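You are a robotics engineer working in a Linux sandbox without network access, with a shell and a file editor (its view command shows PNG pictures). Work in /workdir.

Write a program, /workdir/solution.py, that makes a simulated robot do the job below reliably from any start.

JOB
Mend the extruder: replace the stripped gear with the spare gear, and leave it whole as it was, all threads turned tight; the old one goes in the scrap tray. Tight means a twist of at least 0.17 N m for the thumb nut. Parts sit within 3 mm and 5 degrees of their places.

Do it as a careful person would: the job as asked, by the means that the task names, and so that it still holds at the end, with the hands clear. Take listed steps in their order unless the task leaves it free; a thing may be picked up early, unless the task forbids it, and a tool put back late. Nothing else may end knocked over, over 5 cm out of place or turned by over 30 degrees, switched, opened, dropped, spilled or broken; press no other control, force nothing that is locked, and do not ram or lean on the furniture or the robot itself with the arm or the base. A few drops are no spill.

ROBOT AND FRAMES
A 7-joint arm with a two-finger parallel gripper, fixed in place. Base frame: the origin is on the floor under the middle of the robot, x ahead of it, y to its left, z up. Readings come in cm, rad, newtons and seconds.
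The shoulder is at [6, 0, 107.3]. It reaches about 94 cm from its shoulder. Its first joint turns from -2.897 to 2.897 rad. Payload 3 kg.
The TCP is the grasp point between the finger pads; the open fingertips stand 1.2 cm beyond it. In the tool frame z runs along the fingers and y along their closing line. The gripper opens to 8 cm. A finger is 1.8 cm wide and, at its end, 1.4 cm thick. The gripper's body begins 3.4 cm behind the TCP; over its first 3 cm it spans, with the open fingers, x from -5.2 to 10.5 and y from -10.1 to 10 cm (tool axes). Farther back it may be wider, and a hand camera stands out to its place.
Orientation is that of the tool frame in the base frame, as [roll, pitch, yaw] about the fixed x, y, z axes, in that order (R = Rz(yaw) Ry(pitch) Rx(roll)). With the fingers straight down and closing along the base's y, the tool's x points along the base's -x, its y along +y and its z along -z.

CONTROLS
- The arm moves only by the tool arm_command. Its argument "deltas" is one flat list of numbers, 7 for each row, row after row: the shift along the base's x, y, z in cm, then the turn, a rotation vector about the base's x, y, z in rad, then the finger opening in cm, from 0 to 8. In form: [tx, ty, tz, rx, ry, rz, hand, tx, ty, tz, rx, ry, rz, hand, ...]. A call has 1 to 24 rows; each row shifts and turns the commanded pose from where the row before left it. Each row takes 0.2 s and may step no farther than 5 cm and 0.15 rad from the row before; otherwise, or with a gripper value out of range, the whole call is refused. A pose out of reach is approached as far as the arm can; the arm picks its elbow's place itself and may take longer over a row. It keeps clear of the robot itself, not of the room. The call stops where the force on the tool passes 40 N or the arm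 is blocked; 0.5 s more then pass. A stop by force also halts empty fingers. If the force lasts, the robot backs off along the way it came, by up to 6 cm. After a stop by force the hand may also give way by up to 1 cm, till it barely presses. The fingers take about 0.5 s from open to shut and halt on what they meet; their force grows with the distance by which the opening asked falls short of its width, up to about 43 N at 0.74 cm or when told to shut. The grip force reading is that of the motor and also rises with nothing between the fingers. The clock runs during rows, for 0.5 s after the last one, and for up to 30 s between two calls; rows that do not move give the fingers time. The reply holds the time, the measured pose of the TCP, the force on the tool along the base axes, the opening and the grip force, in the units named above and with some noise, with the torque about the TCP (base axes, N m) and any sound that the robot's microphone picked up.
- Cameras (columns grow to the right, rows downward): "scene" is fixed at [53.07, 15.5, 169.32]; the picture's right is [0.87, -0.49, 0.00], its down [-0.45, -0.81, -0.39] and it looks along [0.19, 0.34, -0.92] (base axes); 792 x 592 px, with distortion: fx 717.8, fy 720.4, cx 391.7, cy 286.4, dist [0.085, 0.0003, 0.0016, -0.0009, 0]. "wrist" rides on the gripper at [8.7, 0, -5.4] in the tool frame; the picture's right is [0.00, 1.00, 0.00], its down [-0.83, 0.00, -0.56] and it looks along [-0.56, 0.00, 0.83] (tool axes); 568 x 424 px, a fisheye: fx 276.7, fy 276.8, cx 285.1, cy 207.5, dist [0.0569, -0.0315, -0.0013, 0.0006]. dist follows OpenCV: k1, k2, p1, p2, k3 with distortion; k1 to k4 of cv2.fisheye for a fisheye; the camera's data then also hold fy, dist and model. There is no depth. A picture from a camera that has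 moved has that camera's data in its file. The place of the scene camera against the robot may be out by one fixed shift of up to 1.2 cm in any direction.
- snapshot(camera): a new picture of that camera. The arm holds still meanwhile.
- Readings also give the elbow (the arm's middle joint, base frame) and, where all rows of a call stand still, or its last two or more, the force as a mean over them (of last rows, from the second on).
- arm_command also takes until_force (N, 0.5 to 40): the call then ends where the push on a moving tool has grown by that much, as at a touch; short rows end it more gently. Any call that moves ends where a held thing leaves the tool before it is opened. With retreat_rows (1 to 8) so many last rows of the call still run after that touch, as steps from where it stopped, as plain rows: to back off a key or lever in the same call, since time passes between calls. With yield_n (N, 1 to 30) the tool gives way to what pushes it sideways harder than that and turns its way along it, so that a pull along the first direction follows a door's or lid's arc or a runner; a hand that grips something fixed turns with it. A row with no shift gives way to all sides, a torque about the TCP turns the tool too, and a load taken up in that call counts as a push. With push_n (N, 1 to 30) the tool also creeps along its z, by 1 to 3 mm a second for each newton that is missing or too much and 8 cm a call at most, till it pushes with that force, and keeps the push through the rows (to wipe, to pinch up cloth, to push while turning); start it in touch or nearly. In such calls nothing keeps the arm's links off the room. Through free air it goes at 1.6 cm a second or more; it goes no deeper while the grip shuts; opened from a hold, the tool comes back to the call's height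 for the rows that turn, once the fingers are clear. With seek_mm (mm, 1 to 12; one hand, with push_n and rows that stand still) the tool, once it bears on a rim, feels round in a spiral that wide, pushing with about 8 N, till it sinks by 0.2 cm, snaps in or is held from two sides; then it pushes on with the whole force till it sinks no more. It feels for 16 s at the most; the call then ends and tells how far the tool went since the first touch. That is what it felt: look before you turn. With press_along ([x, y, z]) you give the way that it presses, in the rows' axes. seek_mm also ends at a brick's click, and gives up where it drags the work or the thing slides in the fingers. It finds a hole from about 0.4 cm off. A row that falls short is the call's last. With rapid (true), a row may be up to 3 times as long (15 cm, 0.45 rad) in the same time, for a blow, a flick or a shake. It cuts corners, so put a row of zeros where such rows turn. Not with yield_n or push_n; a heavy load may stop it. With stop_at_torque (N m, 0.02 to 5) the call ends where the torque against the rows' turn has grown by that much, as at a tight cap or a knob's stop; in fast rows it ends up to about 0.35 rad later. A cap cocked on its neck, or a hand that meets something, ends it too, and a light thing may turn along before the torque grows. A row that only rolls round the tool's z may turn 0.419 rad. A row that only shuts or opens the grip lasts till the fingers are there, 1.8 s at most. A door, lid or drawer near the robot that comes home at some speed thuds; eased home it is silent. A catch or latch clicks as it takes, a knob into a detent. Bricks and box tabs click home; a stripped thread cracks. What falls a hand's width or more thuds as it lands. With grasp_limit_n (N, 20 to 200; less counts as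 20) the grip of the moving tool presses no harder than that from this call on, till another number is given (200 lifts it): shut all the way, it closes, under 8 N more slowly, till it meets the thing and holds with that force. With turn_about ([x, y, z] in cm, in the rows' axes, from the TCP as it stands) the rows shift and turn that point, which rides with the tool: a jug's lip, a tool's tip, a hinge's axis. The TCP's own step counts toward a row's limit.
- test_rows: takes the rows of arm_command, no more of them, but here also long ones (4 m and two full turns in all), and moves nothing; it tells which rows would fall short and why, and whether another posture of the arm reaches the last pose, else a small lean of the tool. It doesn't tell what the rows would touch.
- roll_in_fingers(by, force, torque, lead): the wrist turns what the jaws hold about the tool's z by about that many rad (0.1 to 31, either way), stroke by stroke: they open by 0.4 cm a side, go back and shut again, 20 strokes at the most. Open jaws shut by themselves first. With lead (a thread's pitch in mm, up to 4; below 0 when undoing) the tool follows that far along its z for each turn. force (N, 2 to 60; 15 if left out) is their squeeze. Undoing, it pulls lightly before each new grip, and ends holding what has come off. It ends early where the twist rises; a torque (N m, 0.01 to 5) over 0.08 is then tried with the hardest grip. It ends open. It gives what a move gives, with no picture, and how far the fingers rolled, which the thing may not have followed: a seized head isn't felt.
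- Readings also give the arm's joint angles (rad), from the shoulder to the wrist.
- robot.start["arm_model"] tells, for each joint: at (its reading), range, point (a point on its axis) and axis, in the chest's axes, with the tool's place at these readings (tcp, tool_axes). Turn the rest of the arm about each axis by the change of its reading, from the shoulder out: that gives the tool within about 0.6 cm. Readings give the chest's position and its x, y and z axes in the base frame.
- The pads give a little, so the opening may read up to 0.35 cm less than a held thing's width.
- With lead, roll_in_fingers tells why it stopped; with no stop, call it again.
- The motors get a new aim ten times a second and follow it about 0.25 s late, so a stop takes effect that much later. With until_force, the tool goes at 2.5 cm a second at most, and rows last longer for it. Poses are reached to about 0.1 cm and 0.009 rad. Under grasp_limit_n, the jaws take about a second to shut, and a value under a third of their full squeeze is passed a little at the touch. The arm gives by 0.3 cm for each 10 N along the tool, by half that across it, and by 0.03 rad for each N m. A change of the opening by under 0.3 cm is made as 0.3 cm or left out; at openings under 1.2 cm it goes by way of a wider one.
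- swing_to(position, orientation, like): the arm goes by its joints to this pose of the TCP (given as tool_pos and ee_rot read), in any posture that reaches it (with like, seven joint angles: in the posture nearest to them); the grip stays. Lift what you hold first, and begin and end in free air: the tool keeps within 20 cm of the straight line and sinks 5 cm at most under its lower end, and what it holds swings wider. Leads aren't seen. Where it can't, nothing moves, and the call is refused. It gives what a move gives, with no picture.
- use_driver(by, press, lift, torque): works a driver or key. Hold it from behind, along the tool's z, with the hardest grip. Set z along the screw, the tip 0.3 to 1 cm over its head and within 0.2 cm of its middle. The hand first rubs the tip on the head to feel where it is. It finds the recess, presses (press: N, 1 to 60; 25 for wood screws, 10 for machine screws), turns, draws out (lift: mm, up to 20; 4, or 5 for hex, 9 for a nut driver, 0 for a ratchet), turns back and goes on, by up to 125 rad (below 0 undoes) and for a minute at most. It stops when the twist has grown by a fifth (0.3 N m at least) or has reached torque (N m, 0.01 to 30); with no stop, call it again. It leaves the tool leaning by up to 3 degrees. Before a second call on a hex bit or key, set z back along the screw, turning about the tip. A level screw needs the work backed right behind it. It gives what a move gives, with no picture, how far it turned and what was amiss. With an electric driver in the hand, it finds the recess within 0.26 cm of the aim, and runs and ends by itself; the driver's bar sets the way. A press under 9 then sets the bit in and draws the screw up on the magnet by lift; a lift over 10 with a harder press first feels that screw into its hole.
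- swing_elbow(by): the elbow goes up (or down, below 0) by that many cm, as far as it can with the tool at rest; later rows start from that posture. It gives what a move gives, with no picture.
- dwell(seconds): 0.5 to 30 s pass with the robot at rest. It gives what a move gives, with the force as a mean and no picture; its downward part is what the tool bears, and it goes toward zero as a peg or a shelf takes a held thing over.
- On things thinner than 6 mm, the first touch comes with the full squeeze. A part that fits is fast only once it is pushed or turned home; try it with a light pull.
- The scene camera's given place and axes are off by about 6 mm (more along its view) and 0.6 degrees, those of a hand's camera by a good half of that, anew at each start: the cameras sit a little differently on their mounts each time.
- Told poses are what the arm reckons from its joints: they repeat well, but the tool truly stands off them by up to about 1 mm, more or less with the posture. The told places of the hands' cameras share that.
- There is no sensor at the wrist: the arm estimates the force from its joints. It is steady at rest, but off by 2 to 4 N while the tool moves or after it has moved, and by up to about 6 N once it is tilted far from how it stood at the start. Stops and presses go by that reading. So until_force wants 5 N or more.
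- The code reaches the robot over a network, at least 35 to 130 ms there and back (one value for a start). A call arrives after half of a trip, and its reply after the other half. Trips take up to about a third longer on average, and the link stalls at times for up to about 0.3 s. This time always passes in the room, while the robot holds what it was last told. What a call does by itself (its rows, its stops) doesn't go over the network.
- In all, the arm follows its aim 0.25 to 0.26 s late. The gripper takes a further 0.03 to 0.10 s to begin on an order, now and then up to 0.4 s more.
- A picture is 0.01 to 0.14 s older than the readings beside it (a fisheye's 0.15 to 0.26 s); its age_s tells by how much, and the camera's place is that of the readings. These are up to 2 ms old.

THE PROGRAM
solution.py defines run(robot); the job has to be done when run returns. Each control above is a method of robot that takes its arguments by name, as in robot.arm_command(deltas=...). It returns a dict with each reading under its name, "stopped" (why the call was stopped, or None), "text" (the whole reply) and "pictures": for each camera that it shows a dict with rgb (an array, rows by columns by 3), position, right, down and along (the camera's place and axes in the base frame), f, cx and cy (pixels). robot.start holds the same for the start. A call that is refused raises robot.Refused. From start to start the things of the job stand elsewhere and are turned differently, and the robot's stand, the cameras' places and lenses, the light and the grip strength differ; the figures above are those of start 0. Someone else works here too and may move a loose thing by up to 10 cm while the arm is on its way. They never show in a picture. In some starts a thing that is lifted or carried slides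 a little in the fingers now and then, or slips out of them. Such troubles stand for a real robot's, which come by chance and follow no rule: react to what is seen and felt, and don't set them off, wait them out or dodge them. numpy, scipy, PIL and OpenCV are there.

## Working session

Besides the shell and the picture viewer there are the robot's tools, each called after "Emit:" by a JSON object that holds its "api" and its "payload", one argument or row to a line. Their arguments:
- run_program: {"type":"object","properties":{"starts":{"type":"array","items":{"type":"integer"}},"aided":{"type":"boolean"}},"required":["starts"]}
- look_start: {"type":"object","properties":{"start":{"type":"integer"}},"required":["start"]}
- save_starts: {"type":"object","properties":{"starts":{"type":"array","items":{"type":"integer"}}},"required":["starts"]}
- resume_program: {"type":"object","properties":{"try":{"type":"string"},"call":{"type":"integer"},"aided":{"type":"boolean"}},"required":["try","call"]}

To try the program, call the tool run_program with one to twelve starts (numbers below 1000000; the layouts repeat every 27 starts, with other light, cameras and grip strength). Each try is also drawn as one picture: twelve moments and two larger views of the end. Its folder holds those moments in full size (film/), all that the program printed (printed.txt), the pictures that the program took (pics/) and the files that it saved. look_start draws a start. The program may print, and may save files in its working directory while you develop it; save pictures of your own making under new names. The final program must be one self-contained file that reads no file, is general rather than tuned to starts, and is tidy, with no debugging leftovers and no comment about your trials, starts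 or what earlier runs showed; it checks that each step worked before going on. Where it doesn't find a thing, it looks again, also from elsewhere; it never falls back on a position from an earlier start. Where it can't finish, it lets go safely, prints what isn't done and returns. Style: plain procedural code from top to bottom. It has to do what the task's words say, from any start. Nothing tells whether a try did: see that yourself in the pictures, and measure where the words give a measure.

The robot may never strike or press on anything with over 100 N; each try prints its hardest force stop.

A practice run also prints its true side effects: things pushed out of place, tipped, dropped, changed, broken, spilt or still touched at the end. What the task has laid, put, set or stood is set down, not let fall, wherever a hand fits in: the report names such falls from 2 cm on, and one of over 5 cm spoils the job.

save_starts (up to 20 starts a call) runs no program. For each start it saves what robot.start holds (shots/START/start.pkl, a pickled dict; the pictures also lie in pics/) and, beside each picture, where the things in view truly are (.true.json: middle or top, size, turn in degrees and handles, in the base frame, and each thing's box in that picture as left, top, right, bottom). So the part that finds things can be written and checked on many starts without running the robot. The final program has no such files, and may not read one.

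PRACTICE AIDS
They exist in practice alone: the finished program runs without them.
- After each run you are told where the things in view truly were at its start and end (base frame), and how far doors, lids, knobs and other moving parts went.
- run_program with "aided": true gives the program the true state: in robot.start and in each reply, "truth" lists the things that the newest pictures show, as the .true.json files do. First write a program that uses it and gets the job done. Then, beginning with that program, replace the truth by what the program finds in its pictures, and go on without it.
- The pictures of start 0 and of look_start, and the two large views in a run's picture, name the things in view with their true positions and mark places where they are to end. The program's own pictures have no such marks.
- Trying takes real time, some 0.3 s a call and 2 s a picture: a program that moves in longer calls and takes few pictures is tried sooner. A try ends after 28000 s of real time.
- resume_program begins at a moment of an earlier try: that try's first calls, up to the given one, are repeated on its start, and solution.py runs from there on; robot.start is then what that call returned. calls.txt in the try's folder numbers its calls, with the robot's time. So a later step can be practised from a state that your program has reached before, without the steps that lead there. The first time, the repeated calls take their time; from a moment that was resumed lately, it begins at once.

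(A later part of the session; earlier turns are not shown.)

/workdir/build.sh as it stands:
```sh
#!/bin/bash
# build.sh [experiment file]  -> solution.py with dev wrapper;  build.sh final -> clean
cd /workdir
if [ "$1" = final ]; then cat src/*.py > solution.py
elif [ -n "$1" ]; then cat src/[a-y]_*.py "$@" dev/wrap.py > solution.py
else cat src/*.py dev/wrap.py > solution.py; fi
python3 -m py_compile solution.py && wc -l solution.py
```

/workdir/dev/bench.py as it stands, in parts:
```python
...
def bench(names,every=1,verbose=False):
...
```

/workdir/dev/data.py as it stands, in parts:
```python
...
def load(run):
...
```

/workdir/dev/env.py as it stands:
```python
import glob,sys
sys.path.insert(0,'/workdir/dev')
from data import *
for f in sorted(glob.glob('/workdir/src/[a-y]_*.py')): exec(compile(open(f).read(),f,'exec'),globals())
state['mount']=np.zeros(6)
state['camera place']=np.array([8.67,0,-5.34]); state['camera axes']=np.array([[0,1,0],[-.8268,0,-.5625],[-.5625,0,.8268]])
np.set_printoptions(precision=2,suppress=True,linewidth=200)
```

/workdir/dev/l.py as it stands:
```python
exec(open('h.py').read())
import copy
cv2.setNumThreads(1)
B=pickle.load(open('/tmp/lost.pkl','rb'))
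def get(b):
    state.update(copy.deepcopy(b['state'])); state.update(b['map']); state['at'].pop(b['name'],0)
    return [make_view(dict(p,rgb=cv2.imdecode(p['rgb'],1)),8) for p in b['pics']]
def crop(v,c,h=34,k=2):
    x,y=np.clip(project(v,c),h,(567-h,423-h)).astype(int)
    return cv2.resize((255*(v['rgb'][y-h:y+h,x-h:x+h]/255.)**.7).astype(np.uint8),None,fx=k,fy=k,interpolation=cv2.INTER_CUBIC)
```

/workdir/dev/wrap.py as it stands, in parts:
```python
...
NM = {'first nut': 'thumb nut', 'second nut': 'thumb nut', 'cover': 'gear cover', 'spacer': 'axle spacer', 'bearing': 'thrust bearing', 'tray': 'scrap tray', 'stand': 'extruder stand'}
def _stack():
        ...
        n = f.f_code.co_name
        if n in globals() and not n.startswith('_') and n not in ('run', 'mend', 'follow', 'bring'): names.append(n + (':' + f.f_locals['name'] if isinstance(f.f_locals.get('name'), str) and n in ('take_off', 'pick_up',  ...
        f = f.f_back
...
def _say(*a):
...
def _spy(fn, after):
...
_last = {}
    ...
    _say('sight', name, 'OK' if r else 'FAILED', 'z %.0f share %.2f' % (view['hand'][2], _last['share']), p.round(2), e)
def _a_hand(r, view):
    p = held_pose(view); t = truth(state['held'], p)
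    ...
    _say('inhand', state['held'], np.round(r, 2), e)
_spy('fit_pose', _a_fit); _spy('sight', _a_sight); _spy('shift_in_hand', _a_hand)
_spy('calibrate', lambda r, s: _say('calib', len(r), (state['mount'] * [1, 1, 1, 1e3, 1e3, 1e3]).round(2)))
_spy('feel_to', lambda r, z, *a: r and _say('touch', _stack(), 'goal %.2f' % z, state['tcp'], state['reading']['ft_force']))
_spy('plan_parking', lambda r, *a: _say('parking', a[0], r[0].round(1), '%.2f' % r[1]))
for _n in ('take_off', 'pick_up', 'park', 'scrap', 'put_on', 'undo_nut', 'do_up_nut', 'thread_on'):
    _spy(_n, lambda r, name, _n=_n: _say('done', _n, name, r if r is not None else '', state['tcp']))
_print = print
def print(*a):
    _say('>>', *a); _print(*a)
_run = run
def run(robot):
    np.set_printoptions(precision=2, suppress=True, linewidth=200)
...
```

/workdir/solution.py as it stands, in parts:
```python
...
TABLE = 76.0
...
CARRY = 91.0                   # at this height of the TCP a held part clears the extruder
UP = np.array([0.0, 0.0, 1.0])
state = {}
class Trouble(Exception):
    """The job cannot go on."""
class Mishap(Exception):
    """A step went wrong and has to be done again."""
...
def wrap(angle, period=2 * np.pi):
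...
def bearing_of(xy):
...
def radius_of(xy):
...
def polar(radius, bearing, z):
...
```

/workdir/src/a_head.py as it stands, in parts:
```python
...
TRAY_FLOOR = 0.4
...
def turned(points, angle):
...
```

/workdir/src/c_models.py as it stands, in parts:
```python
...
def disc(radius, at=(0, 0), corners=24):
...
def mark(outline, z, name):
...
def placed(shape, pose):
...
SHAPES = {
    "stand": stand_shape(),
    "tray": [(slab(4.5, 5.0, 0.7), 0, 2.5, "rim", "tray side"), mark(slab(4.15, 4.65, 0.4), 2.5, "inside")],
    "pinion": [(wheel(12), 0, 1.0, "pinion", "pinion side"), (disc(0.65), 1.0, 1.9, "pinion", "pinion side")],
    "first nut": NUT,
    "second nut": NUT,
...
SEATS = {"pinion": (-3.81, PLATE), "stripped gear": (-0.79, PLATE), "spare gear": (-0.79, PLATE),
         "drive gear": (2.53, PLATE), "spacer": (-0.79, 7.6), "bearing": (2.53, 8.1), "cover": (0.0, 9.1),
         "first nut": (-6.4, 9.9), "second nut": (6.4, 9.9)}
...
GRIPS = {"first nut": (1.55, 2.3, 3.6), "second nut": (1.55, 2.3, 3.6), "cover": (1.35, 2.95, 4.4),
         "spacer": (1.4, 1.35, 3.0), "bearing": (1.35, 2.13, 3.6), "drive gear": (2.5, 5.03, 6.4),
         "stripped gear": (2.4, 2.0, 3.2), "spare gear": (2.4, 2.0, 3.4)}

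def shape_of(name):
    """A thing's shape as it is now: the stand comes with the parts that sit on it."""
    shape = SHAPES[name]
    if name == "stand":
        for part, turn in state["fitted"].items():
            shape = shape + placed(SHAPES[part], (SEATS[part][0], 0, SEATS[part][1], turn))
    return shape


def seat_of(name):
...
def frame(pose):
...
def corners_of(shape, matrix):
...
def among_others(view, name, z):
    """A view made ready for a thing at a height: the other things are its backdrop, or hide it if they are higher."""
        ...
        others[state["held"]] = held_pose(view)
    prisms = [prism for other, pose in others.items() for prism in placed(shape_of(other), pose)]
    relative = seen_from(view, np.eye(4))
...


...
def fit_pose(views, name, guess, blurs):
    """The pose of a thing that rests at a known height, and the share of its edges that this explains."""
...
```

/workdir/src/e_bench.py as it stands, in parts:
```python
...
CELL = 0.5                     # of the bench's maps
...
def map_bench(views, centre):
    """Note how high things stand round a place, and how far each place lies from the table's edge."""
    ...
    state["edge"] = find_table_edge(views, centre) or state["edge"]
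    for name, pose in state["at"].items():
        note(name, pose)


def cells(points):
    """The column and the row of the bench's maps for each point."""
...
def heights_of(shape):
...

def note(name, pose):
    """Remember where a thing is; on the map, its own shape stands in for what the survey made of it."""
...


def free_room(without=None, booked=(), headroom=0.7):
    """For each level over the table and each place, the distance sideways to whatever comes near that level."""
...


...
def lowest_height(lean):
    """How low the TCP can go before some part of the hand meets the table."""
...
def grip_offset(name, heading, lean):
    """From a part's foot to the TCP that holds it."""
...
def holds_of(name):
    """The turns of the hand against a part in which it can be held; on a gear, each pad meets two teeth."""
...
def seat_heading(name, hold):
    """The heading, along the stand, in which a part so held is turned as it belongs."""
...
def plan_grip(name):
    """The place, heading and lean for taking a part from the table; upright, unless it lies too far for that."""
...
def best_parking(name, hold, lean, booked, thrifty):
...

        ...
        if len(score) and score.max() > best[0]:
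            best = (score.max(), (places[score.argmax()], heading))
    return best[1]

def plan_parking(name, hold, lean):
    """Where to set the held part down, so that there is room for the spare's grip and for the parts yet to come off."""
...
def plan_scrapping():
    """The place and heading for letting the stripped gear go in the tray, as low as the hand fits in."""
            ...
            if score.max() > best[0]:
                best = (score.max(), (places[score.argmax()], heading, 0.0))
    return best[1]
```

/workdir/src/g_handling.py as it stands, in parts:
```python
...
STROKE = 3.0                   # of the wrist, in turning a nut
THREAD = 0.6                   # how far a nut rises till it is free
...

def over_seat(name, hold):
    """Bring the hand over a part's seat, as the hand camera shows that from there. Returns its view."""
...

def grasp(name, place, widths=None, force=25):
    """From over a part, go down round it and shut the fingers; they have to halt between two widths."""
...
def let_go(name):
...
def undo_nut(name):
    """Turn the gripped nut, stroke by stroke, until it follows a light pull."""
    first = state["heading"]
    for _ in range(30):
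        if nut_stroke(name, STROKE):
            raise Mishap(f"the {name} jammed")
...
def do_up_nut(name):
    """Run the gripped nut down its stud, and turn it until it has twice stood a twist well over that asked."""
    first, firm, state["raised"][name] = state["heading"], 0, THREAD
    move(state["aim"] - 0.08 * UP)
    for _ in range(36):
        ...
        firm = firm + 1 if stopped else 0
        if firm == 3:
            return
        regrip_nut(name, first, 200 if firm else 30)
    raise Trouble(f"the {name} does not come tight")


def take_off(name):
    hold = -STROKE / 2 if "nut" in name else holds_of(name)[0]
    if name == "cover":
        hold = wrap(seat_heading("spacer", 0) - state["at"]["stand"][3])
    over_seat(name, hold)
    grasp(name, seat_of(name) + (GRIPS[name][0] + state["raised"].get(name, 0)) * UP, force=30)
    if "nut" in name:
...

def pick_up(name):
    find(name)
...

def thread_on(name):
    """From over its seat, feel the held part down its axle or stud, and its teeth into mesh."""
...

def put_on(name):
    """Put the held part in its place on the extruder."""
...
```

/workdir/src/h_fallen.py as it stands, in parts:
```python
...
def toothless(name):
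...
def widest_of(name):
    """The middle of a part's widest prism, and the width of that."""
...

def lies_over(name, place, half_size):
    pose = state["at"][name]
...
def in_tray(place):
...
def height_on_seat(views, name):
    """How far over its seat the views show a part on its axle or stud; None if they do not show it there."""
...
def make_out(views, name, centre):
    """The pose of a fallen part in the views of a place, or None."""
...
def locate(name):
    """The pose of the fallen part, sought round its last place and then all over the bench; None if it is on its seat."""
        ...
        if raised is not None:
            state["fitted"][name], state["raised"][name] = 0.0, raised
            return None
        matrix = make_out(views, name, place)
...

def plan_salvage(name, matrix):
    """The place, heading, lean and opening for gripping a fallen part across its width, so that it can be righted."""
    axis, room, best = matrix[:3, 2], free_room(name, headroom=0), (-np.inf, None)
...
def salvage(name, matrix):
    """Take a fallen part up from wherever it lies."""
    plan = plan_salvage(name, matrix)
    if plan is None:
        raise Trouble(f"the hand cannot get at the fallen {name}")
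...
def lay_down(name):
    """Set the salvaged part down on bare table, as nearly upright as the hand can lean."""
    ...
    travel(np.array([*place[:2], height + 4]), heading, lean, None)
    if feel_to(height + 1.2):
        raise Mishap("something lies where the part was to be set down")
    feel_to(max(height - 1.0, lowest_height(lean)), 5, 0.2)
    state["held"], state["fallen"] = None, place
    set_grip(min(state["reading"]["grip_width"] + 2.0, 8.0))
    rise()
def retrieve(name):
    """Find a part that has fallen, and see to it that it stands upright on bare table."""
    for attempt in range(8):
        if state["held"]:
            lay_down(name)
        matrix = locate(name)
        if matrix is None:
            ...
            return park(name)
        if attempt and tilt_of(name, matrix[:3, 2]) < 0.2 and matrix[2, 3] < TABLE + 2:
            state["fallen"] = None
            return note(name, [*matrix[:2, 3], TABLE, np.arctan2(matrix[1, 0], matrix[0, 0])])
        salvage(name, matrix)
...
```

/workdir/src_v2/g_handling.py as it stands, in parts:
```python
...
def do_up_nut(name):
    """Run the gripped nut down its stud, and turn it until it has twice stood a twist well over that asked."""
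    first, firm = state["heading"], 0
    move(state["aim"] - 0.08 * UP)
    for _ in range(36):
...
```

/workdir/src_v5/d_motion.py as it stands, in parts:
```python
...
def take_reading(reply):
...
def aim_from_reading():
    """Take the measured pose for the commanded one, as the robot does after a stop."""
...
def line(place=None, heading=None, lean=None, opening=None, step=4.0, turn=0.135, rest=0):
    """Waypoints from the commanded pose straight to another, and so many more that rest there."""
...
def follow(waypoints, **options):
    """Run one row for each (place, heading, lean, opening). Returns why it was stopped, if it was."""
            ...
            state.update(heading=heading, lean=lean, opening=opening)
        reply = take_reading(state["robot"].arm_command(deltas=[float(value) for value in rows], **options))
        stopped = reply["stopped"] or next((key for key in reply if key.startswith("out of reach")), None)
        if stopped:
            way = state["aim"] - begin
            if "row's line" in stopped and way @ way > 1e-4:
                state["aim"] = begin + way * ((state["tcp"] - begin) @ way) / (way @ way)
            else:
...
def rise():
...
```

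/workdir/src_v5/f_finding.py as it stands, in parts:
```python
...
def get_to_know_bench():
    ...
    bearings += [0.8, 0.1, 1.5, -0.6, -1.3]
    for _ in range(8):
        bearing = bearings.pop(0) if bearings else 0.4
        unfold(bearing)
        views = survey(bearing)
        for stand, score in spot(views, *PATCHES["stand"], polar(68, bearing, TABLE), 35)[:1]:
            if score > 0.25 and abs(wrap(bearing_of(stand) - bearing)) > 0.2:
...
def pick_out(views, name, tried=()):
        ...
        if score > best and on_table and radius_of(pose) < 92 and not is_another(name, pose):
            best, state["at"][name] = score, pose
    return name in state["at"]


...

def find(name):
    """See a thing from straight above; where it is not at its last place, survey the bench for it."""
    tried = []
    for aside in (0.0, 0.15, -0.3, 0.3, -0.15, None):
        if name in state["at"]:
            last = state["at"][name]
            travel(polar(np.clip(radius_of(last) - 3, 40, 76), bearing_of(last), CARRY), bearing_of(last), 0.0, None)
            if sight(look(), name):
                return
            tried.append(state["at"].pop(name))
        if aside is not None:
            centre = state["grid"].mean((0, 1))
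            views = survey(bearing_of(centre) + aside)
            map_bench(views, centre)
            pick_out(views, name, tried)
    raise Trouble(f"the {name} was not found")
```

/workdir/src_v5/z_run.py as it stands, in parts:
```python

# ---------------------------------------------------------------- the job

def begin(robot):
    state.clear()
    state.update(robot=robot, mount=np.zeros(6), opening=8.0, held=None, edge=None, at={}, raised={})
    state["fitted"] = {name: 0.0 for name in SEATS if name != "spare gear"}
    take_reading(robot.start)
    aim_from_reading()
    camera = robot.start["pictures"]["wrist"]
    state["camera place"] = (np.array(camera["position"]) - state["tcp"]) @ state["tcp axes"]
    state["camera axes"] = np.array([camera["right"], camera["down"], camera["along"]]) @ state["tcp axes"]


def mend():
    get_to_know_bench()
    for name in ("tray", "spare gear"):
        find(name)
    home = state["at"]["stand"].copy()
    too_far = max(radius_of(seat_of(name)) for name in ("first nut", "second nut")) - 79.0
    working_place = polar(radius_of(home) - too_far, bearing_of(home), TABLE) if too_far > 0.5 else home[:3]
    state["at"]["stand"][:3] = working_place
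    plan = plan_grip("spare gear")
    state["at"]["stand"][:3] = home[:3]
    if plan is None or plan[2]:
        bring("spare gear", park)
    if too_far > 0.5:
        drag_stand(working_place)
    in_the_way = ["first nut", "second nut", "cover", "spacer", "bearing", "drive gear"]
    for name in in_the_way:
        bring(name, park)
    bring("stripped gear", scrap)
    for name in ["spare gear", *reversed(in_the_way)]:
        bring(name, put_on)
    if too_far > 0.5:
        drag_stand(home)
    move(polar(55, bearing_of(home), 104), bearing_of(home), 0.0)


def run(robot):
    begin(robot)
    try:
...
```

```bash
cd /workdir && python3 - <<'EOF'
import re
def sub(path, old, new, count=1):
    s=open(path).read()
    assert old in s, (path, old)
    open(path,'w').write(s.replace(old,new,count))
def between(path, a, b, new):
    s=open(path).read(); i=s.index(a); j=s.index(b,i) if b else len(s)
    open(path,'w').write(s[:i]+new+s[j:])
g='src/g_handling.py'
between(g,'def pick_up(name):','def thread_on(name):','''def lost(name):
    """Count a part as fallen, at its last place."""
    state["fallen"] = state["at"].pop(name)[:3]
    return Mishap(f"the {name} does not stand where the hand can take it")


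def pick_up(name):
    if not find(name):
        raise lost(name)
    for _ in range(5):
        plan = plan_grip(name)
        if plan is None:
            raise lost(name)
        place, heading, lean = plan
        if np.linalg.norm(place + 6 * UP - state["tcp"]) < 0.5 and abs(wrap(heading - state["heading"])) < 0.1:
            settle(place + 6 * UP, heading, lean)
            grasp(name, place)
            state.update(held=name, hold=heading - state["at"].pop(name)[3])
            return
        travel(place + 6 * UP, heading, lean, GRIPS[name][2])
        if not sight(look(), name) and not find(name):
            break
    raise lost(name)


def feel_for_table(z, slack):
    """Lower the held part until it touches, which it has to do within some slack over a height of the TCP."""
    if feel_to(z + slack):
        obstacle = [mark(disc(1.5, state["tcp"][:2]), TABLE + 2, "obstacle")]
        state["heights"] = np.maximum(state["heights"], heights_of(obstacle))
        raise Mishap(f"something lies where the {state['held']} was to be set down")
    feel_to(max(z - 0.8, lowest_height(state["lean"]) - 0.2), 5, 0.2)


def park(name):
    """Set the held part down on bare table."""
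    lean = state["lean"] if abs(state["lean"]) > 0.1 else 0.0
    plan = plan_parking(name, state["hold"], lean)
    if plan is None:
        raise Trouble(f"there is no room on the table for the {name}")
    place, heading = plan
    travel(place + 6 * UP, heading, lean, None)
    feel_for_table(place[2], 1.2)
    let_go(name)
    note(name, [*(place - grip_offset(name, heading, lean))[:2], TABLE, heading - state["hold"]])
    move(state["aim"] + 6 * UP, step=2.0, rest=3)
    if not sight(look(), name) and not find(name):
        raise lost(name)


def scrap(name):
    """Lay the held gear in the tray."""
    need("tray")
    plan = plan_scrapping()
    if plan is None:
        raise Trouble("the tray is out of reach")
    place, heading = plan
    travel(place + 6 * UP, heading, 0.0, None)
    tray = state["at"]["tray"]
    if not sight(look(), "tray") or np.linalg.norm(state["at"]["tray"][:2] - tray[:2]) > 0.5:
        raise Mishap("the tray has moved")
    if feel_to(place[2] + 1.2):
        raise Mishap("the hand does not get down to the tray")
    feel_to(place[2] - 0.3, 5, 0.2)
    let_go(name)
    move(state["aim"] + 6 * UP, step=2.0, rest=3)
    laid = [*place[:2], TABLE + TRAY_FLOOR, heading - state["hold"]]
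    pose, share = fit_pose([among_others(look(), name, TABLE + 2.5)], name, laid, (4, 3.5, 2, 2))
    if share < 0.3 or not in_tray(pose):
        state["fallen"] = place
        if locate(name) is None or not in_tray(state["fallen"]):
            raise Mishap(f"the {name} is not in the tray")
        state["fallen"] = None


''')
between(g,'def put_on(name):',None,'''def is_seated(views, name):
    raised = height_on_seat(views, name)
    return raised is not None and raised < 0.5


def put_on(name):
    """Put the held part in its place on the extruder."""
    turn, nut = None, "nut" in name
    if abs(state["lean"]) < 0.1:
        over_seat(name, STROKE / 2 if nut else state["hold"])
        turn = thread_on(name)
    if turn is None:
        feel_to(CARRY, 12)
        park(name)
        raise Mishap(f"the {name} has to be gripped anew")
    state["fitted"][name], state["raised"][name], state["held"] = turn, THREAD * nut, None
    if nut:
        do_up_nut(name)
    let_go(name)
    move(np.array([*state["aim"][:2], CARRY]), step=2.5, rest=3)
    if not nut and not is_seated([look()], name) and not is_seated(look_round(seat_of(name)), name):
        raise Mishap(f"the {name} does not sit in its place")


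def drag_stand(goal):
    """Slide the whole extruder over the table by its cover."""
    if np.linalg.norm(goal[:2] - state["at"]["stand"][:2]) < 0.8:
        return
    over_seat("cover", cover_hold())
    grasp("cover", seat_of("cover") + GRIPS["cover"][0] * UP, force=30)
    move(state["aim"] + (*(goal[:2] - state["at"]["stand"][:2]), 0), step=0.3, rest=2)
    let_go("cover")
    state["at"]["stand"][:2] = goal[:2]
    need("stand")
    if np.linalg.norm(goal[:2] - state["at"]["stand"][:2]) > 0.8:
        raise Mishap("the extruder did not follow the hand")
''')
between(g,'def over_seat(name, hold):','def grasp(','''def cover_hold():
    """Of the two ways to hold the cover, the one that is easier on the wrist."""
    return wrap(seat_heading("spacer", 0) - state["at"]["stand"][3])


def over_seat(name, hold):
    """Bring the hand over a part's seat, as the hand camera shows that from there."""
    seen = False
    for _ in range(6):
        place = np.array([*seat_of(name)[:2], CARRY])
        heading = bearing_of(place) + hold if "nut" in name else seat_heading(name, hold)
        if seen and np.linalg.norm(place - state["tcp"]) < 0.6:
            return settle(place, heading, 0.0)
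        travel(place, heading, 0.0, None if state["held"] else GRIPS[name][2])
        seen = sight(look(), "stand")
        if not seen:
            need("stand")
    raise Mishap("the extruder does not stay in its place")


''')
sub(g,'''    hold = -STROKE / 2 if "nut" in name else holds_of(name)[0]
    if name == "cover":
        hold = wrap(seat_heading("spacer", 0) - state["at"]["stand"][3])
    over_seat(name, hold)
    grasp(name, seat_of(name) + (GRIPS[name][0] + state["raised"].get(name, 0)) * UP, force=30)''',
'''    over_seat(name, -STROKE / 2 if "nut" in name else cover_hold() if name == "cover" else holds_of(name)[0])
    grasp(name, seat_of(name) + (GRIPS[name][0] + state["raised"][name]) * UP, force=30)''')
sub(g,'''    first, firm, state["raised"][name] = state["heading"], 0, THREAD
''','''    first, firm = state["heading"], 0
''')
sub(g,'raise Trouble(f"the {name} does not come tight")','raise Mishap(f"the {name} does not come tight")')

f='src/f_finding.py'
between(f,'def find(name):',None,'''def find(name):
    """See a thing from straight above; where it is not at its last place, survey the bench. Returns whether it is seen."""
    tried = []
    for aside in (0.0, 0.15, -0.3, 0.3, None):
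        if name in state["at"]:
            last = state["at"][name]
            travel(polar(np.clip(radius_of(last) - 3, 40, 76), bearing_of(last), CARRY), bearing_of(last), 0.0, None)
            if sight(look(), name):
                return True
            tried.append(last)
        if aside is not None:
            centre = state["grid"].mean((0, 1))
            views = survey(bearing_of(centre) + aside)
            map_bench(views, centre)
            pick_out(views, name, tried)
    if tried:
        state["at"][name] = tried[0]
    return False


def need(name):
    if not find(name):
        raise Trouble(f"the {name} was not found")
''')
sub(f,'''            best, state["at"][name] = score, pose
    return name in state["at"]
''','''            best, state["at"][name] = score, pose
''')
e='src/e_bench.py'
sub(e,'(places[score.argmax()], heading, 0.0))','(places[score.argmax()], heading))')
between(e,'def note(name, pose):','def free_room','''def clear_map(name, pose):
    """Take what the survey made of a thing off the map, as its own shape stands in for that."""
    distance = CELL * ndimage.distance_transform_edt(heights_of(placed(shape_of(name), pose)) == 0)
    state["heights"][distance <= (3.0 if name == "stand" else 1.5)] = 0


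def note(name, pose):
    state["at"][name] = np.array(pose)
    clear_map(name, pose)


''')
sub(e,'''    for name, pose in state["at"].items():
        note(name, pose)''','''    for name, pose in state["at"].items():
        clear_map(name, pose)''')
c='src/c_models.py'
sub(c,'''def shape_of(name):
    """A thing's shape as it is now: the stand comes with the parts that sit on it."""
    shape = SHAPES[name]
    if name == "stand":
        for part, turn in state["fitted"].items():
            shape = shape + placed(SHAPES[part], (SEATS[part][0], 0, SEATS[part][1], turn))
    return shape
''','''def shape_of(name, without=None):
    """A thing's shape as it is now: the stand comes with the parts that sit on it."""
    shape = SHAPES[name]
    if name == "stand":
        for part, turn in state["fitted"].items():
            if part != without:
                shape = shape + placed(SHAPES[part], (SEATS[part][0], 0, SEATS[part][1], turn))
    return shape
''')
sub(c,'placed(shape_of(other), pose)]','placed(shape_of(other, name), pose)]')
h='src/h_fallen.py'
sub(h,'''    if feel_to(height + 1.2):
        raise Mishap("something lies where the part was to be set down")
    feel_to(max(height - 1.0, lowest_height(lean)), 5, 0.2)
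''','''    feel_for_table(height, 1.5)
''')
sub(h,'''    plan = plan_salvage(name, matrix)
''','''    clear_map(name, upright_pose(matrix))
    plan = plan_salvage(name, matrix)
''')
sub(h,'''note(name, [*matrix[:2, 3], TABLE, np.arctan2(matrix[1, 0], matrix[0, 0])])''','''note(name, upright_pose(matrix))''')
sub(h,'''def lies_over(''','''def upright_pose(matrix):
    return np.array([*matrix[:2, 3], TABLE, np.arctan2(matrix[1, 0], matrix[0, 0])])


def lies_over(''')
sub(h,'''            state["fitted"][name], state["raised"][name] = 0.0, raised
''','''            state["fitted"][name], state["raised"][name], state["fallen"] = 0.0, raised, None
''')
sub(h,'''            state["fallen"] = None
            take_off(name)''','''            take_off(name)''')
open('src/z_run.py','w').write('''

# ---------------------------------------------------------------- the job

def begin(robot):
    state.clear()
    state.update(robot=robot, mount=np.zeros(6), opening=8.0, held=None, fallen=None, edge=None, at={})
    state["fitted"] = {name: 0.0 for name in SEATS if name != "spare gear"}
    state["raised"] = {name: 0.0 for name in SEATS}
    take_reading(robot.start)
    aim_from_reading()
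    camera = robot.start["pictures"]["wrist"]
    state["camera place"] = (np.array(camera["position"]) - state["tcp"]) @ state["tcp axes"]
    state["camera axes"] = np.array([camera["right"], camera["down"], camera["along"]]) @ state["tcp axes"]


def recover():
    """After a mishap, see what the hand still holds and get it clear."""
    if state["held"] and state["reading"]["grip_width"] < GRIPS[state["held"]][1] - 0.6:
        state["held"], state["fallen"] = None, state["tcp"].copy()
    if not state["held"] and state["opening"] == 0:
        set_grip(min(state["reading"]["grip_width"] + 1.2, 8))
    feel_to(max(CARRY, state["aim"][2]), 15)


def persist(step, *arguments):
    """Do a step, beginning it again after any mishap."""
    for attempt in range(9):
        try:
            if attempt:
                recover()
            return step(*arguments)
        except Mishap as mishap:
            print(f"Trying again: {mishap}.")
    raise Trouble("the same step went wrong again and again")


def bring(name, deliver):
    """Take a part from wherever it is, and deliver it."""
    if state["fallen"] is not None:
        retrieve(name)
        if deliver is park:
            return
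    if name in state["fitted"]:
        take_off(name)
    elif state["held"] != name:
        pick_up(name)
    deliver(name)


def get_ready():
    """Find the things, and bring the spare gear and the extruder into easy reach."""
    persist(get_to_know_bench)
    persist(need, "tray")
    persist(need, "spare gear")
    home = state["home"] = state["at"]["stand"].copy()
    too_far = max(radius_of(seat_of(name)) for name in ("first nut", "second nut")) - 79.0
    working_place = polar(radius_of(home) - max(too_far, 0), bearing_of(home), TABLE)
    state["at"]["stand"][:3] = working_place
    plan = plan_grip("spare gear")
    state["at"]["stand"][:3] = home[:3]
    if plan is None or plan[2]:
        persist(bring, "spare gear", park)
    persist(drag_stand, working_place)


def finish():
    persist(drag_stand, state["home"])
    rise()
    follow(line(polar(55, bearing_of(state["home"]), 104), bearing_of(state["home"]), 0.0))


def stand_down():
    """Put down whatever the hand holds, and get it clear."""
    recover()
    if state["held"]:
        (park if state["fallen"] is None else lay_down)(state["held"])
    rise()


def run(robot):
    begin(robot)
    in_the_way = ["first nut", "second nut", "cover", "spacer", "bearing", "drive gear"]
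    to_do = [f"take off the {name}" for name in in_the_way] + ["scrap the stripped gear"]
    to_do += [f"put on the {name}" for name in ["spare gear", *reversed(in_the_way)]] + ["leave the extruder where it stood"]
    try:
        get_ready()
        for name in in_the_way:
            persist(bring, name, park)
            to_do.pop(0)
        persist(bring, "stripped gear", scrap)
        to_do.pop(0)
        for name in ["spare gear", *reversed(in_the_way)]:
            persist(bring, name, put_on)
            to_do.pop(0)
        finish()
        print("The extruder is mended.")
    except (Trouble, Mishap) as trouble:
        print(f"Giving up: {trouble}. Not done: {', '.join(to_do)}.")
        try:
            persist(stand_down)
        except Trouble as trouble:
            print(f"The hand is not clear: {trouble}.")
''')
sub('src/d_motion.py','''        reply = take_reading(state["robot"].arm_command(deltas=[float(value) for value in rows], **options))
''','''        try:
            reply = take_reading(state["robot"].arm_command(deltas=[float(value) for value in rows], **options))
        except state["robot"].Refused as refusal:
            aim_from_reading()
            raise Mishap(f"a move was refused: {refusal}")
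''')
sub('src/h_fallen.py','''        salvage(name, matrix)
    raise''','''        salvage(name, matrix)
    raise''')
w='dev/wrap.py'
between(w,'def _a_hand','_spy(\'calibrate\'','''_spy('fit_pose', _a_fit); _spy('sight', _a_sight)
def _tt(name, near):
    T = [t for t in state['robot'].truth if t['name'] == NM.get(name, name) and 'centre' in t]
    if not T: return ''
    t = min(T, key=lambda t: np.linalg.norm(np.array(t['centre'][:2]) - near[:2])); return 'TRUE %s foot %s tilt %s' % (t['centre'], t['foot_top_z'][0], t.get('tilt'))
def _a_share(r, *a): _last['sh'] = r
_spy('share_of', _a_share)
_spy('height_on_seat', lambda r, v, name: _say('onseat', name, len(v), r if r is None else round(r, 2), 'share %.2f' % _last['sh'], _tt(name, seat_of(name))))
_spy('fit_fallen', lambda r, v, name, p: _say('fallen?', name, p.round(1), '->', (r[0] @ (*widest_of(name)[0], 1))[:3].round(1), 'tilt %.0f share %.2f' % (np.degrees(np.arccos(r[0][2, 2])), r[1]), _tt(name, p)))
_spy('plan_salvage', lambda r, name, m: _say('salvage', name, r and (r[0].round(1), np.round(r[1:], 2))))
''')
sub(w,"_say('parking', a[0], r[0].round(1), '%.2f' % r[1])","_say('parking', a[0], r and (r[0].round(1), '%.2f lean %.2f' % (r[1], a[2])))")
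sub(w,"'do_up_nut', 'thread_on')","'do_up_nut', 'thread_on', 'retrieve', 'lay_down')")
sub(w,"'follow', 'bring')","'follow', 'bring', 'persist')")
sub(w,"_say('done', _n, name, r if r is not None else '', state['tcp'])","_say('done', _n, name, r if r is not None else '', state['tcp'], 'share %.2f' % _last['share'] if _n == 'scrap' else '')")
EOF
./build.sh && python3 -m pyflakes solution.py 2>&1 | head; ls /tmp/*.pkl
```

```text
1619 solution.py
python3.13: No module named pyflakes
/tmp/R.pkl
/tmp/bench.pkl
/tmp/lost.pkl
```

```bash
cd /workdir && python3 - <<'EOF'
def sub(path, old, new, count=1):
    s=open(path).read()
    assert old in s, (path, old)
    open(path,'w').write(s.replace(old,new,count))
def between(path, a, b, new):
    s=open(path).read(); i=s.index(a); j=s.index(b,i) if b else len(s)
    open(path,'w').write(s[:i]+new+s[j:])
h='src/h_fallen.py'
sub(h,'''    for attempt in range(8):
        if state["held"]:
            lay_down(name)
''','''    for _ in range(8):
        salvaged = state["held"]
        if salvaged:
            lay_down(name)
''')
sub(h,'if attempt and tilt_of','if salvaged and tilt_of')
z='src/z_run.py'
between(z,'def finish():',None,'''def get_rid_of_stripped_gear():
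    """Scrap the stripped gear; should it get out of the hand's reach on its way, the extruder is built up all the same."""
    try:
        persist(bring, "stripped gear", scrap)
    except Trouble as trouble:
        if state["held"] or state["fallen"] is None:
            raise
        print(f"Going on, although {trouble}.")
        state["scrapped"], state["fallen"] = in_tray(state["fallen"]), None


def mend():
    get_ready()
    for name in IN_THE_WAY:
        persist(bring, name, park)
    get_rid_of_stripped_gear()
    for name in ["spare gear", *reversed(IN_THE_WAY)]:
        persist(bring, name, put_on)
    persist(drag_stand, state["home"])
    follow(line(polar(55, bearing_of(state["home"]), 104), bearing_of(state["home"]), 0.0))


def stand_down():
    """Put down whatever the hand holds, and get it clear."""
    recover()
    if state["held"]:
        (park if state["fallen"] is None else lay_down)(state["held"])
    rise()


def run(robot):
    begin(robot)
    try:
        mend()
    except (Trouble, Mishap) as trouble:
        print(f"Giving up: {trouble}.")
        try:
            persist(stand_down)
        except Trouble as trouble:
            print(f"The hand is not clear: {trouble}.")
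    left = [] if state["scrapped"] else ["the stripped gear is not in the tray"]
    left += [f"the {name} is not fitted" for name in ["spare gear", *IN_THE_WAY] if name not in state["fitted"]]
    left += [f"the {name} is not tight" for name in state["loose"]]
    print("Not done: " + "; ".join(left) + "." if left else "The extruder is mended.")
''')
sub(z,'''the job

def begin''','''the job

IN_THE_WAY = ["first nut", "second nut", "cover", "spacer", "bearing", "drive gear"]


def begin''')
sub(z,'''    state.update(robot=robot, mount=np.zeros(6), opening=8.0, held=None, fallen=None, edge=None, at={})
''','''    state.update(robot=robot, mount=np.zeros(6), opening=8.0, held=None, fallen=None, edge=None, at={},
                 loose=set(), scrapped=False)
''')
g='src/g_handling.py'
sub(g,'''    first = state["heading"]
    for _ in range(30):''','''    first = state["heading"]
    state["loose"].add(name)
    for _ in range(30):''')
sub(g,'''        if firm == 3:
            return
''','''        if firm == 3:
            return state["loose"].discard(name)
''')
sub(g,'''            raise Mishap(f"the {name} is not in the tray")
        state["fallen"] = None
''','''            raise Mishap(f"the {name} is not in the tray")
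    state.update(scrapped=True, fallen=None)
''')
EOF
./build.sh; cat > dev/t15.py <<'EOF'
exec(open('l.py').read())
sel=[int(x) for x in sys.argv[2:]]
for k,b in [(k,b) for k,b in enumerate(B) if not sel or k in sel][int(sys.argv[1])::2]:
    t=b['true']
    if not t or t['centre'][2]>89: continue
    n=b['name']; d=np.linalg.norm(t['centre'][:2]-b['at'][:2]); state['held']=None
    V=get(b); state['fitted'].pop(n,0); state['held']=None; state['heading']=0.; state['lean']=0.
    if np.linalg.norm(t['centre'][:2]-seat_of(n)[:2])<.5: continue
    t0=time.time(); M=make_out(V,n,b['at']); s=state['at']['stand']; w=turned(t['centre'][:2]-s[:2],-s[3])
    head='%d %s w%s z%.1f tilt %d d%.0f'%(k,n.replace('first ','').replace('second ',''),w.round(0),t['centre'][2],t['tilt'],d)
    if M is None: print(head,'NONE',flush=True); continue
    c=(M@(*widest_of(n)[0],1))[:3]; t1=time.time(); clear_map(n,upright_pose(M)); p=plan_salvage(n,M)
    print(head,'| %.0f'%np.degrees(np.arccos(M[2,2])),'e%.1f'%np.linalg.norm((c-t['centre'])[:2]),'|',('lean %.2f op %.1f z %.1f'%(p[2],p[3],p[0][2]-c[2])) if p else 'NOPLAN','%.0f+%.0fs'%(t1-t0,time.time()-t1),flush=True)
EOF
cd dev; export OMP_NUM_THREADS=1 OPENBLAS_NUM_THREADS=1; (python3 t15.py 0 > /tmp/a.txt 2>&1 & python3 t15.py 1 > /tmp/b.txt 2>&1; wait); cat /tmp/a.txt /tmp/b.txt | sort -n | awk '!(/z7[67]\.[0-9] tilt 0 / && /\| (0|1|2|3|4|5|6|7|17[0-9]|180) e0\.[0-3] \| lean/)'; cat /tmp/a.txt /tmp/b.txt | wc -l
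```

```text
1632 solution.py
6 drive gear w[10. -1.] z77.4 tilt 170 d1 | 169 e0.1 | lean 0.40 op 6.2 z 1.0 4+0s
7 stripped gear w[4. 1.] z84.6 tilt 90 d1 | 92 e0.6 | lean 0.40 op 5.6 z 0.6 6+0s
8 spare gear w[ 4. -1.] z83.9 tilt 98 d1 | 91 e0.9 | lean -1.00 op 5.6 z 0.4 7+0s
30 bearing w[4. 6.] z76.4 tilt 0 d2 | 1 e0.0 | NOPLAN 3+1s
31 drive gear w[  9. -12.] z77.5 tilt 30 d8 | 32 e0.1 | lean 0.15 op 6.2 z 1.4 3+0s
32 drive gear w[  9. -12.] z77.5 tilt 30 d0 | 31 e0.2 | lean 0.40 op 6.2 z 1.3 4+0s
35 nut w[20. -0.] z77.2 tilt 90 d12 | 93 e0.3 | lean 0.40 op 3.8 z 0.6 2+0s
36 nut w[20. -0.] z77.2 tilt 90 d0 | 92 e0.2 | lean 0.40 op 3.8 z 0.6 2+0s
40 cover w[-1.  8.] z76.4 tilt 0 d3 | 2 e0.1 | NOPLAN 5+0s
42 bearing w[ 1. 10.] z76.8 tilt 158 d5 | 17 e0.0 | lean -0.45 op 3.6 z 1.2 2+0s
43 drive gear w[ -7. -15.] z77.2 tilt 180 d15 | 177 e0.1 | lean 0.40 op 6.2 z 1.0 2+0s
44 drive gear w[ -7. -15.] z77.2 tilt 180 d0 | 179 e0.1 | lean 0.40 op 6.2 z 1.0 3+0s
57 nut w[11. -0.] z76.7 tilt 0 d0 | 3 e0.2 | NOPLAN 2+0s
59 spacer w[ -5. -10.] z76.6 tilt 90 d9 | 94 e0.2 | NOPLAN 1+0s
60 spacer w[ -5. -10.] z76.6 tilt 90 d0 | 91 e0.2 | NOPLAN 1+0s
61 bearing w[44. -5.] z77.1 tilt 90 d40 NONE
62 bearing w[44. -5.] z77.1 tilt 90 d0 NONE
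65 stripped gear w[-10. -14.] z77.4 tilt 138 d18 | 137 e0.5 | lean 0.30 op 5.6 z 1.1 3+0s
66 stripped gear w[-10. -14.] z77.4 tilt 138 d0 | 131 e0.5 | lean 0.30 op 5.6 z 1.0 4+0s
67 drive gear w[2. 0.] z86.4 tilt 39 d1 | 43 e0.3 | lean -0.45 op 6.2 z 0.9 7+0s
72 spacer w[-2. -3.] z82.3 tilt 0 d1 | 1 e0.1 | lean -0.60 op 2.8 z 1.4 2+0s
73 bearing w[ 1. -6.] z77.0 tilt 39 d3 | 39 e0.0 | lean 0.40 op 3.6 z 1.1 2+0s
74 drive gear w[  5. -12.] z77.3 tilt 175 d7 | 174 e0.1 | lean 0.40 op 6.2 z 1.5 3+0s
75 drive gear w[  5. -12.] z77.3 tilt 175 d0 | 174 e0.1 | lean 0.40 op 6.2 z 1.5 3+0s
76 stripped gear w[-14.  -9.] z77.4 tilt 138 d18 | 137 e0.1 | lean 0.40 op 5.6 z 0.9 3+0s
77 stripped gear w[-14.  -9.] z77.4 tilt 138 d0 | 134 e0.3 | lean -1.00 op 5.6 z 0.8 3+0s
78 nut w[-19.  -2.] z77.0 tilt 180 d9 | 90 e0.1 | NOPLAN 2+0s
79 nut w[-19.  -2.] z77.0 tilt 180 d0 NONE
81 cover w[-2. -9.] z76.4 tilt 0 d4 | 0 e0.1 | NOPLAN 5+0s
82 spacer w[  2. -17.] z76.7 tilt 180 d15 | 4 e0.0 | lean 0.30 op 2.8 z 1.0 1+0s
83 spacer w[  2. -17.] z76.7 tilt 180 d0 | 1 e0.0 | lean 0.00 op 2.8 z 0.9 1+0s
86 stripped gear w[-4. -8.] z1.0 tilt 0 d10 NONE
87 spare gear w[-3. -6.] z77.5 tilt 162 d3 | 159 e0.1 | lean 0.40 op 5.6 z 1.0 4+0s
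89 nut w[ 6. -6.] z77.2 tilt 58 d0 | 58 e0.1 | lean -0.75 op 3.8 z 0.8 2+0s
90 cover w[  1. -11.] z76.4 tilt 0 d5 | 2 e0.1 | NOPLAN 5+0s
91 spacer w[-2. -1.] z83.2 tilt 0 d1 | 2 e0.1 | lean -0.75 op 2.8 z 1.2 2+0s
95 spare gear w[-0. -6.] z77.4 tilt 138 d5 | 138 e0.3 | NOPLAN 3+0s
96 nut w[-15.  -3.] z77.2 tilt 90 d7 | 87 e0.3 | lean -0.30 op 3.8 z 0.6 2+0s
97 nut w[-15.  -3.] z77.2 tilt 90 d0 | 89 e0.3 | lean -0.45 op 3.2 z 0.6 2+0s
100 nut w[ 22. -11.] z76.7 tilt 0 d17 NONE
101 nut w[ 22. -11.] z76.7 tilt 0 d0 | 86 e0.2 | NOPLAN 4+0s
63
```

```bash
cd /workdir/dev && cat > t16.py <<'EOF'
exec(open('l.py').read())
ims=[]
for k in map(int,sys.argv[1:]):
    b=B[k]; t=b['true']; n=b['name']; V=get(b); state['fitted'].pop(n,0); state['held']=None; state['heading']=0.; state['lean']=0.
    state['heights']=state['heights'].copy()
    M=make_out(V,n,b['at'])
    if M is None: M=frame((*t['centre'][:2],76,0))
    clear_map(n,upright_pose(M)); c=(M@(*widest_of(n)[0],1))[:3]
    shapes=[placed(shape_of(m),p) for m,p in state['at'].items() if m!=n]
    H=np.max([state['heights'],*map(heights_of,shapes)],0)
    im=cv2.applyColorMap(np.uint8(np.clip(H*20+(H>0)*30,0,255)),cv2.COLORMAP_INFERNO); r=radius_of(state['grid'])
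    im[abs(r-80)<.25]=(0,255,0); im[abs(state['grid']@state['edge'][0]-state['edge'][1])<.25]=(255,255,0)
    for p in cells(corners_of(toothless(n),M)): im[p[1],p[0]]=255
    x,y=cells(c); im=cv2.copyMakeBorder(im,40,40,40,40,0)[y:y+80,x:x+80][::-1]
    im=cv2.resize(im,None,fx=3,fy=3,interpolation=0); cv2.putText(im,'%d r%.0f'%(k,radius_of(c)),(2,14),0,.5,(255,255,255))
    ims.append(np.vstack([im,np.hstack([cv2.resize(crop(v,c,40),(120,120))[...,::-1] for v in V[:2]])]))
while len(ims)%5: ims.append(ims[0]*0)
cv2.imwrite('/tmp/o.png',np.vstack([np.hstack(ims[i:i+5]) for i in range(0,len(ims),5)]))
EOF
python3 t16.py 30 40 57 60 79 81 90 95 101 62
```

```text
(no output)
```

View /tmp/o.png

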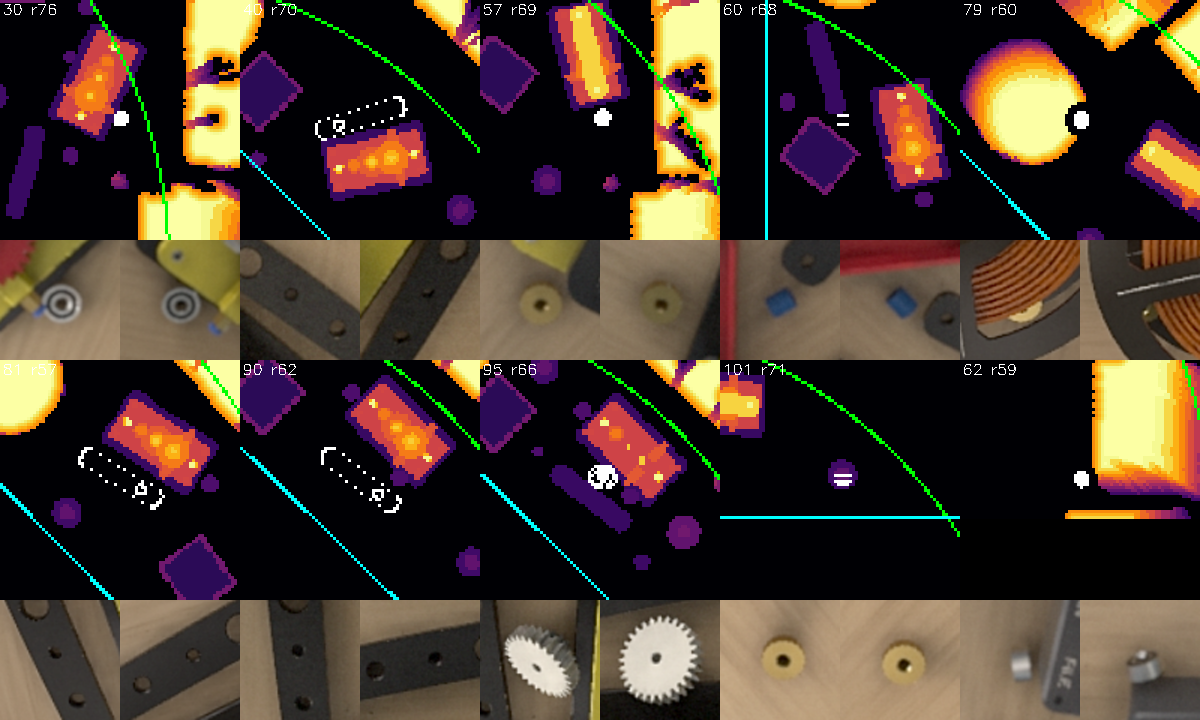

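```bash
cd /workdir/dev && cat > t17.py <<'EOF'
exec(open('env.py').read())
import re
NM = {'first nut': 'thumb nut', 'second nut': 'thumb nut', 'cover': 'gear cover', 'spacer': 'axle spacer', 'bearing': 'thrust bearing'}
for run in sys.argv[1:]:
    tr=open(f'/workdir/runs/{run}/trace.txt').read(); L=None
    for m in re.finditer(r'^(\d+) \d+s >> Trying again: the (.*) slipped',tr,re.M):
        L=L or pickle.load(open(f'/workdir/runs/{run}/log.pkl','rb'))
        i=int(m[1]); n=m[2]; st=[r['state'] for t,r in L[:i] if 'state' in r][-1]['at']['stand']; W=lambda p:turned(np.array(p[:2])-st[:2],-st[3]).round(1)
        T=[q for t,r in L[i:i+14] if r.get('pictures') for q in r.get('truth',[]) if q['name']==NM.get(n,n) and 'centre' in q]
        print(run,n,L[i][0][-30:],'tcp',W(L[i][1]['tool_pos']),L[i][1]['tool_pos'][2],'->',[(W(q['centre']),q['centre'][2],q['tilt'],round(q['yaw']-np.degrees(st[3]))) for q in T[:2 if 'nut' in n else 1]])
EOF
python3 t17.py 013_start18 013_start25 013_start4
```

```text
013_start18 cover take_off:cover/feel_to tcp [-0.  -0.1] 89.81 -> [(array([-0.1,  0. ]), 85.5, 0, 0)]
013_start25 bearing park:bearing/travel/move tcp [-12.5  15.7] 91.02 -> []
013_start4 stripped gear p:stripped gear/travel/feel_to tcp [-18.5  -5.3] 85.41 -> [(array([-18.5,  -5.3]), 77.4, 0, -365)]
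```

```bash
cd /workdir/dev && export OMP_NUM_THREADS=1 OPENBLAS_NUM_THREADS=1; (python3 bench.py nut,cover,spacer,bearing 2 > /tmp/a.txt 2>&1 & python3 bench.py gear 2 > /tmp/b.txt 2>&1; wait); cat /tmp/a.txt /tmp/b.txt | cut -c1-150; cd ..; ./build.sh
```

```text
('bearing', np.False_) n 5 ok 5 share [0.77 0.78 0.83] err [0.09 0.18 0.2 ] yaw>3: 0 t 0.1
('bearing', np.True_) n 3 ok 3 share [0.84 0.84 0.84] err [0.09 0.11 0.11] yaw>3: 0 t 0.1
('cover', np.False_) n 7 ok 7 share [0.69 0.74 0.83] err [0.08 0.22 0.22] yaw>3: 0 t 0.4
('cover', np.True_) n 4 ok 4 share [0.83 0.84 0.87] err [0.08 0.1  0.1 ] yaw>3: 0 t 0.4
('nut', np.False_) n 14 ok 14 share [0.5  0.53 0.68] err [0.09 0.22 0.25] yaw>3: 0 t 0.1
('nut', np.True_) n 9 ok 9 share [0.58 0.62 0.69] err [0.07 0.12 0.16] yaw>3: 0 t 0.1
('spacer', np.False_) n 6 ok 6 share [0.66 0.68 0.75] err [0.08 0.18 0.27] yaw>3: 0 t 0.1
('spacer', np.True_) n 4 ok 4 share [0.76 0.77 0.78] err [0.07 0.09 0.09] yaw>3: 0 t 0.0
('drive gear', np.False_) n 5 ok 5 share [0.56 0.57 0.67] err [0.08 0.15 0.17] yaw>3: 0 t 0.2
('drive gear', np.True_) n 3 ok 3 share [0.68 0.69 0.69] err [0.04 0.2  0.24] yaw>3: 0 t 0.1
('spare gear', np.False_) n 14 ok 14 share [0.53 0.55 0.73] err [0.05 0.09 0.14] yaw>3: 7 t 0.3
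('spare gear', np.True_) n 19 ok 19 share [0.64 0.66 0.7 ] err [0.1  0.26 0.26] yaw>3: 12 t 0.2
1632 solution.py
```

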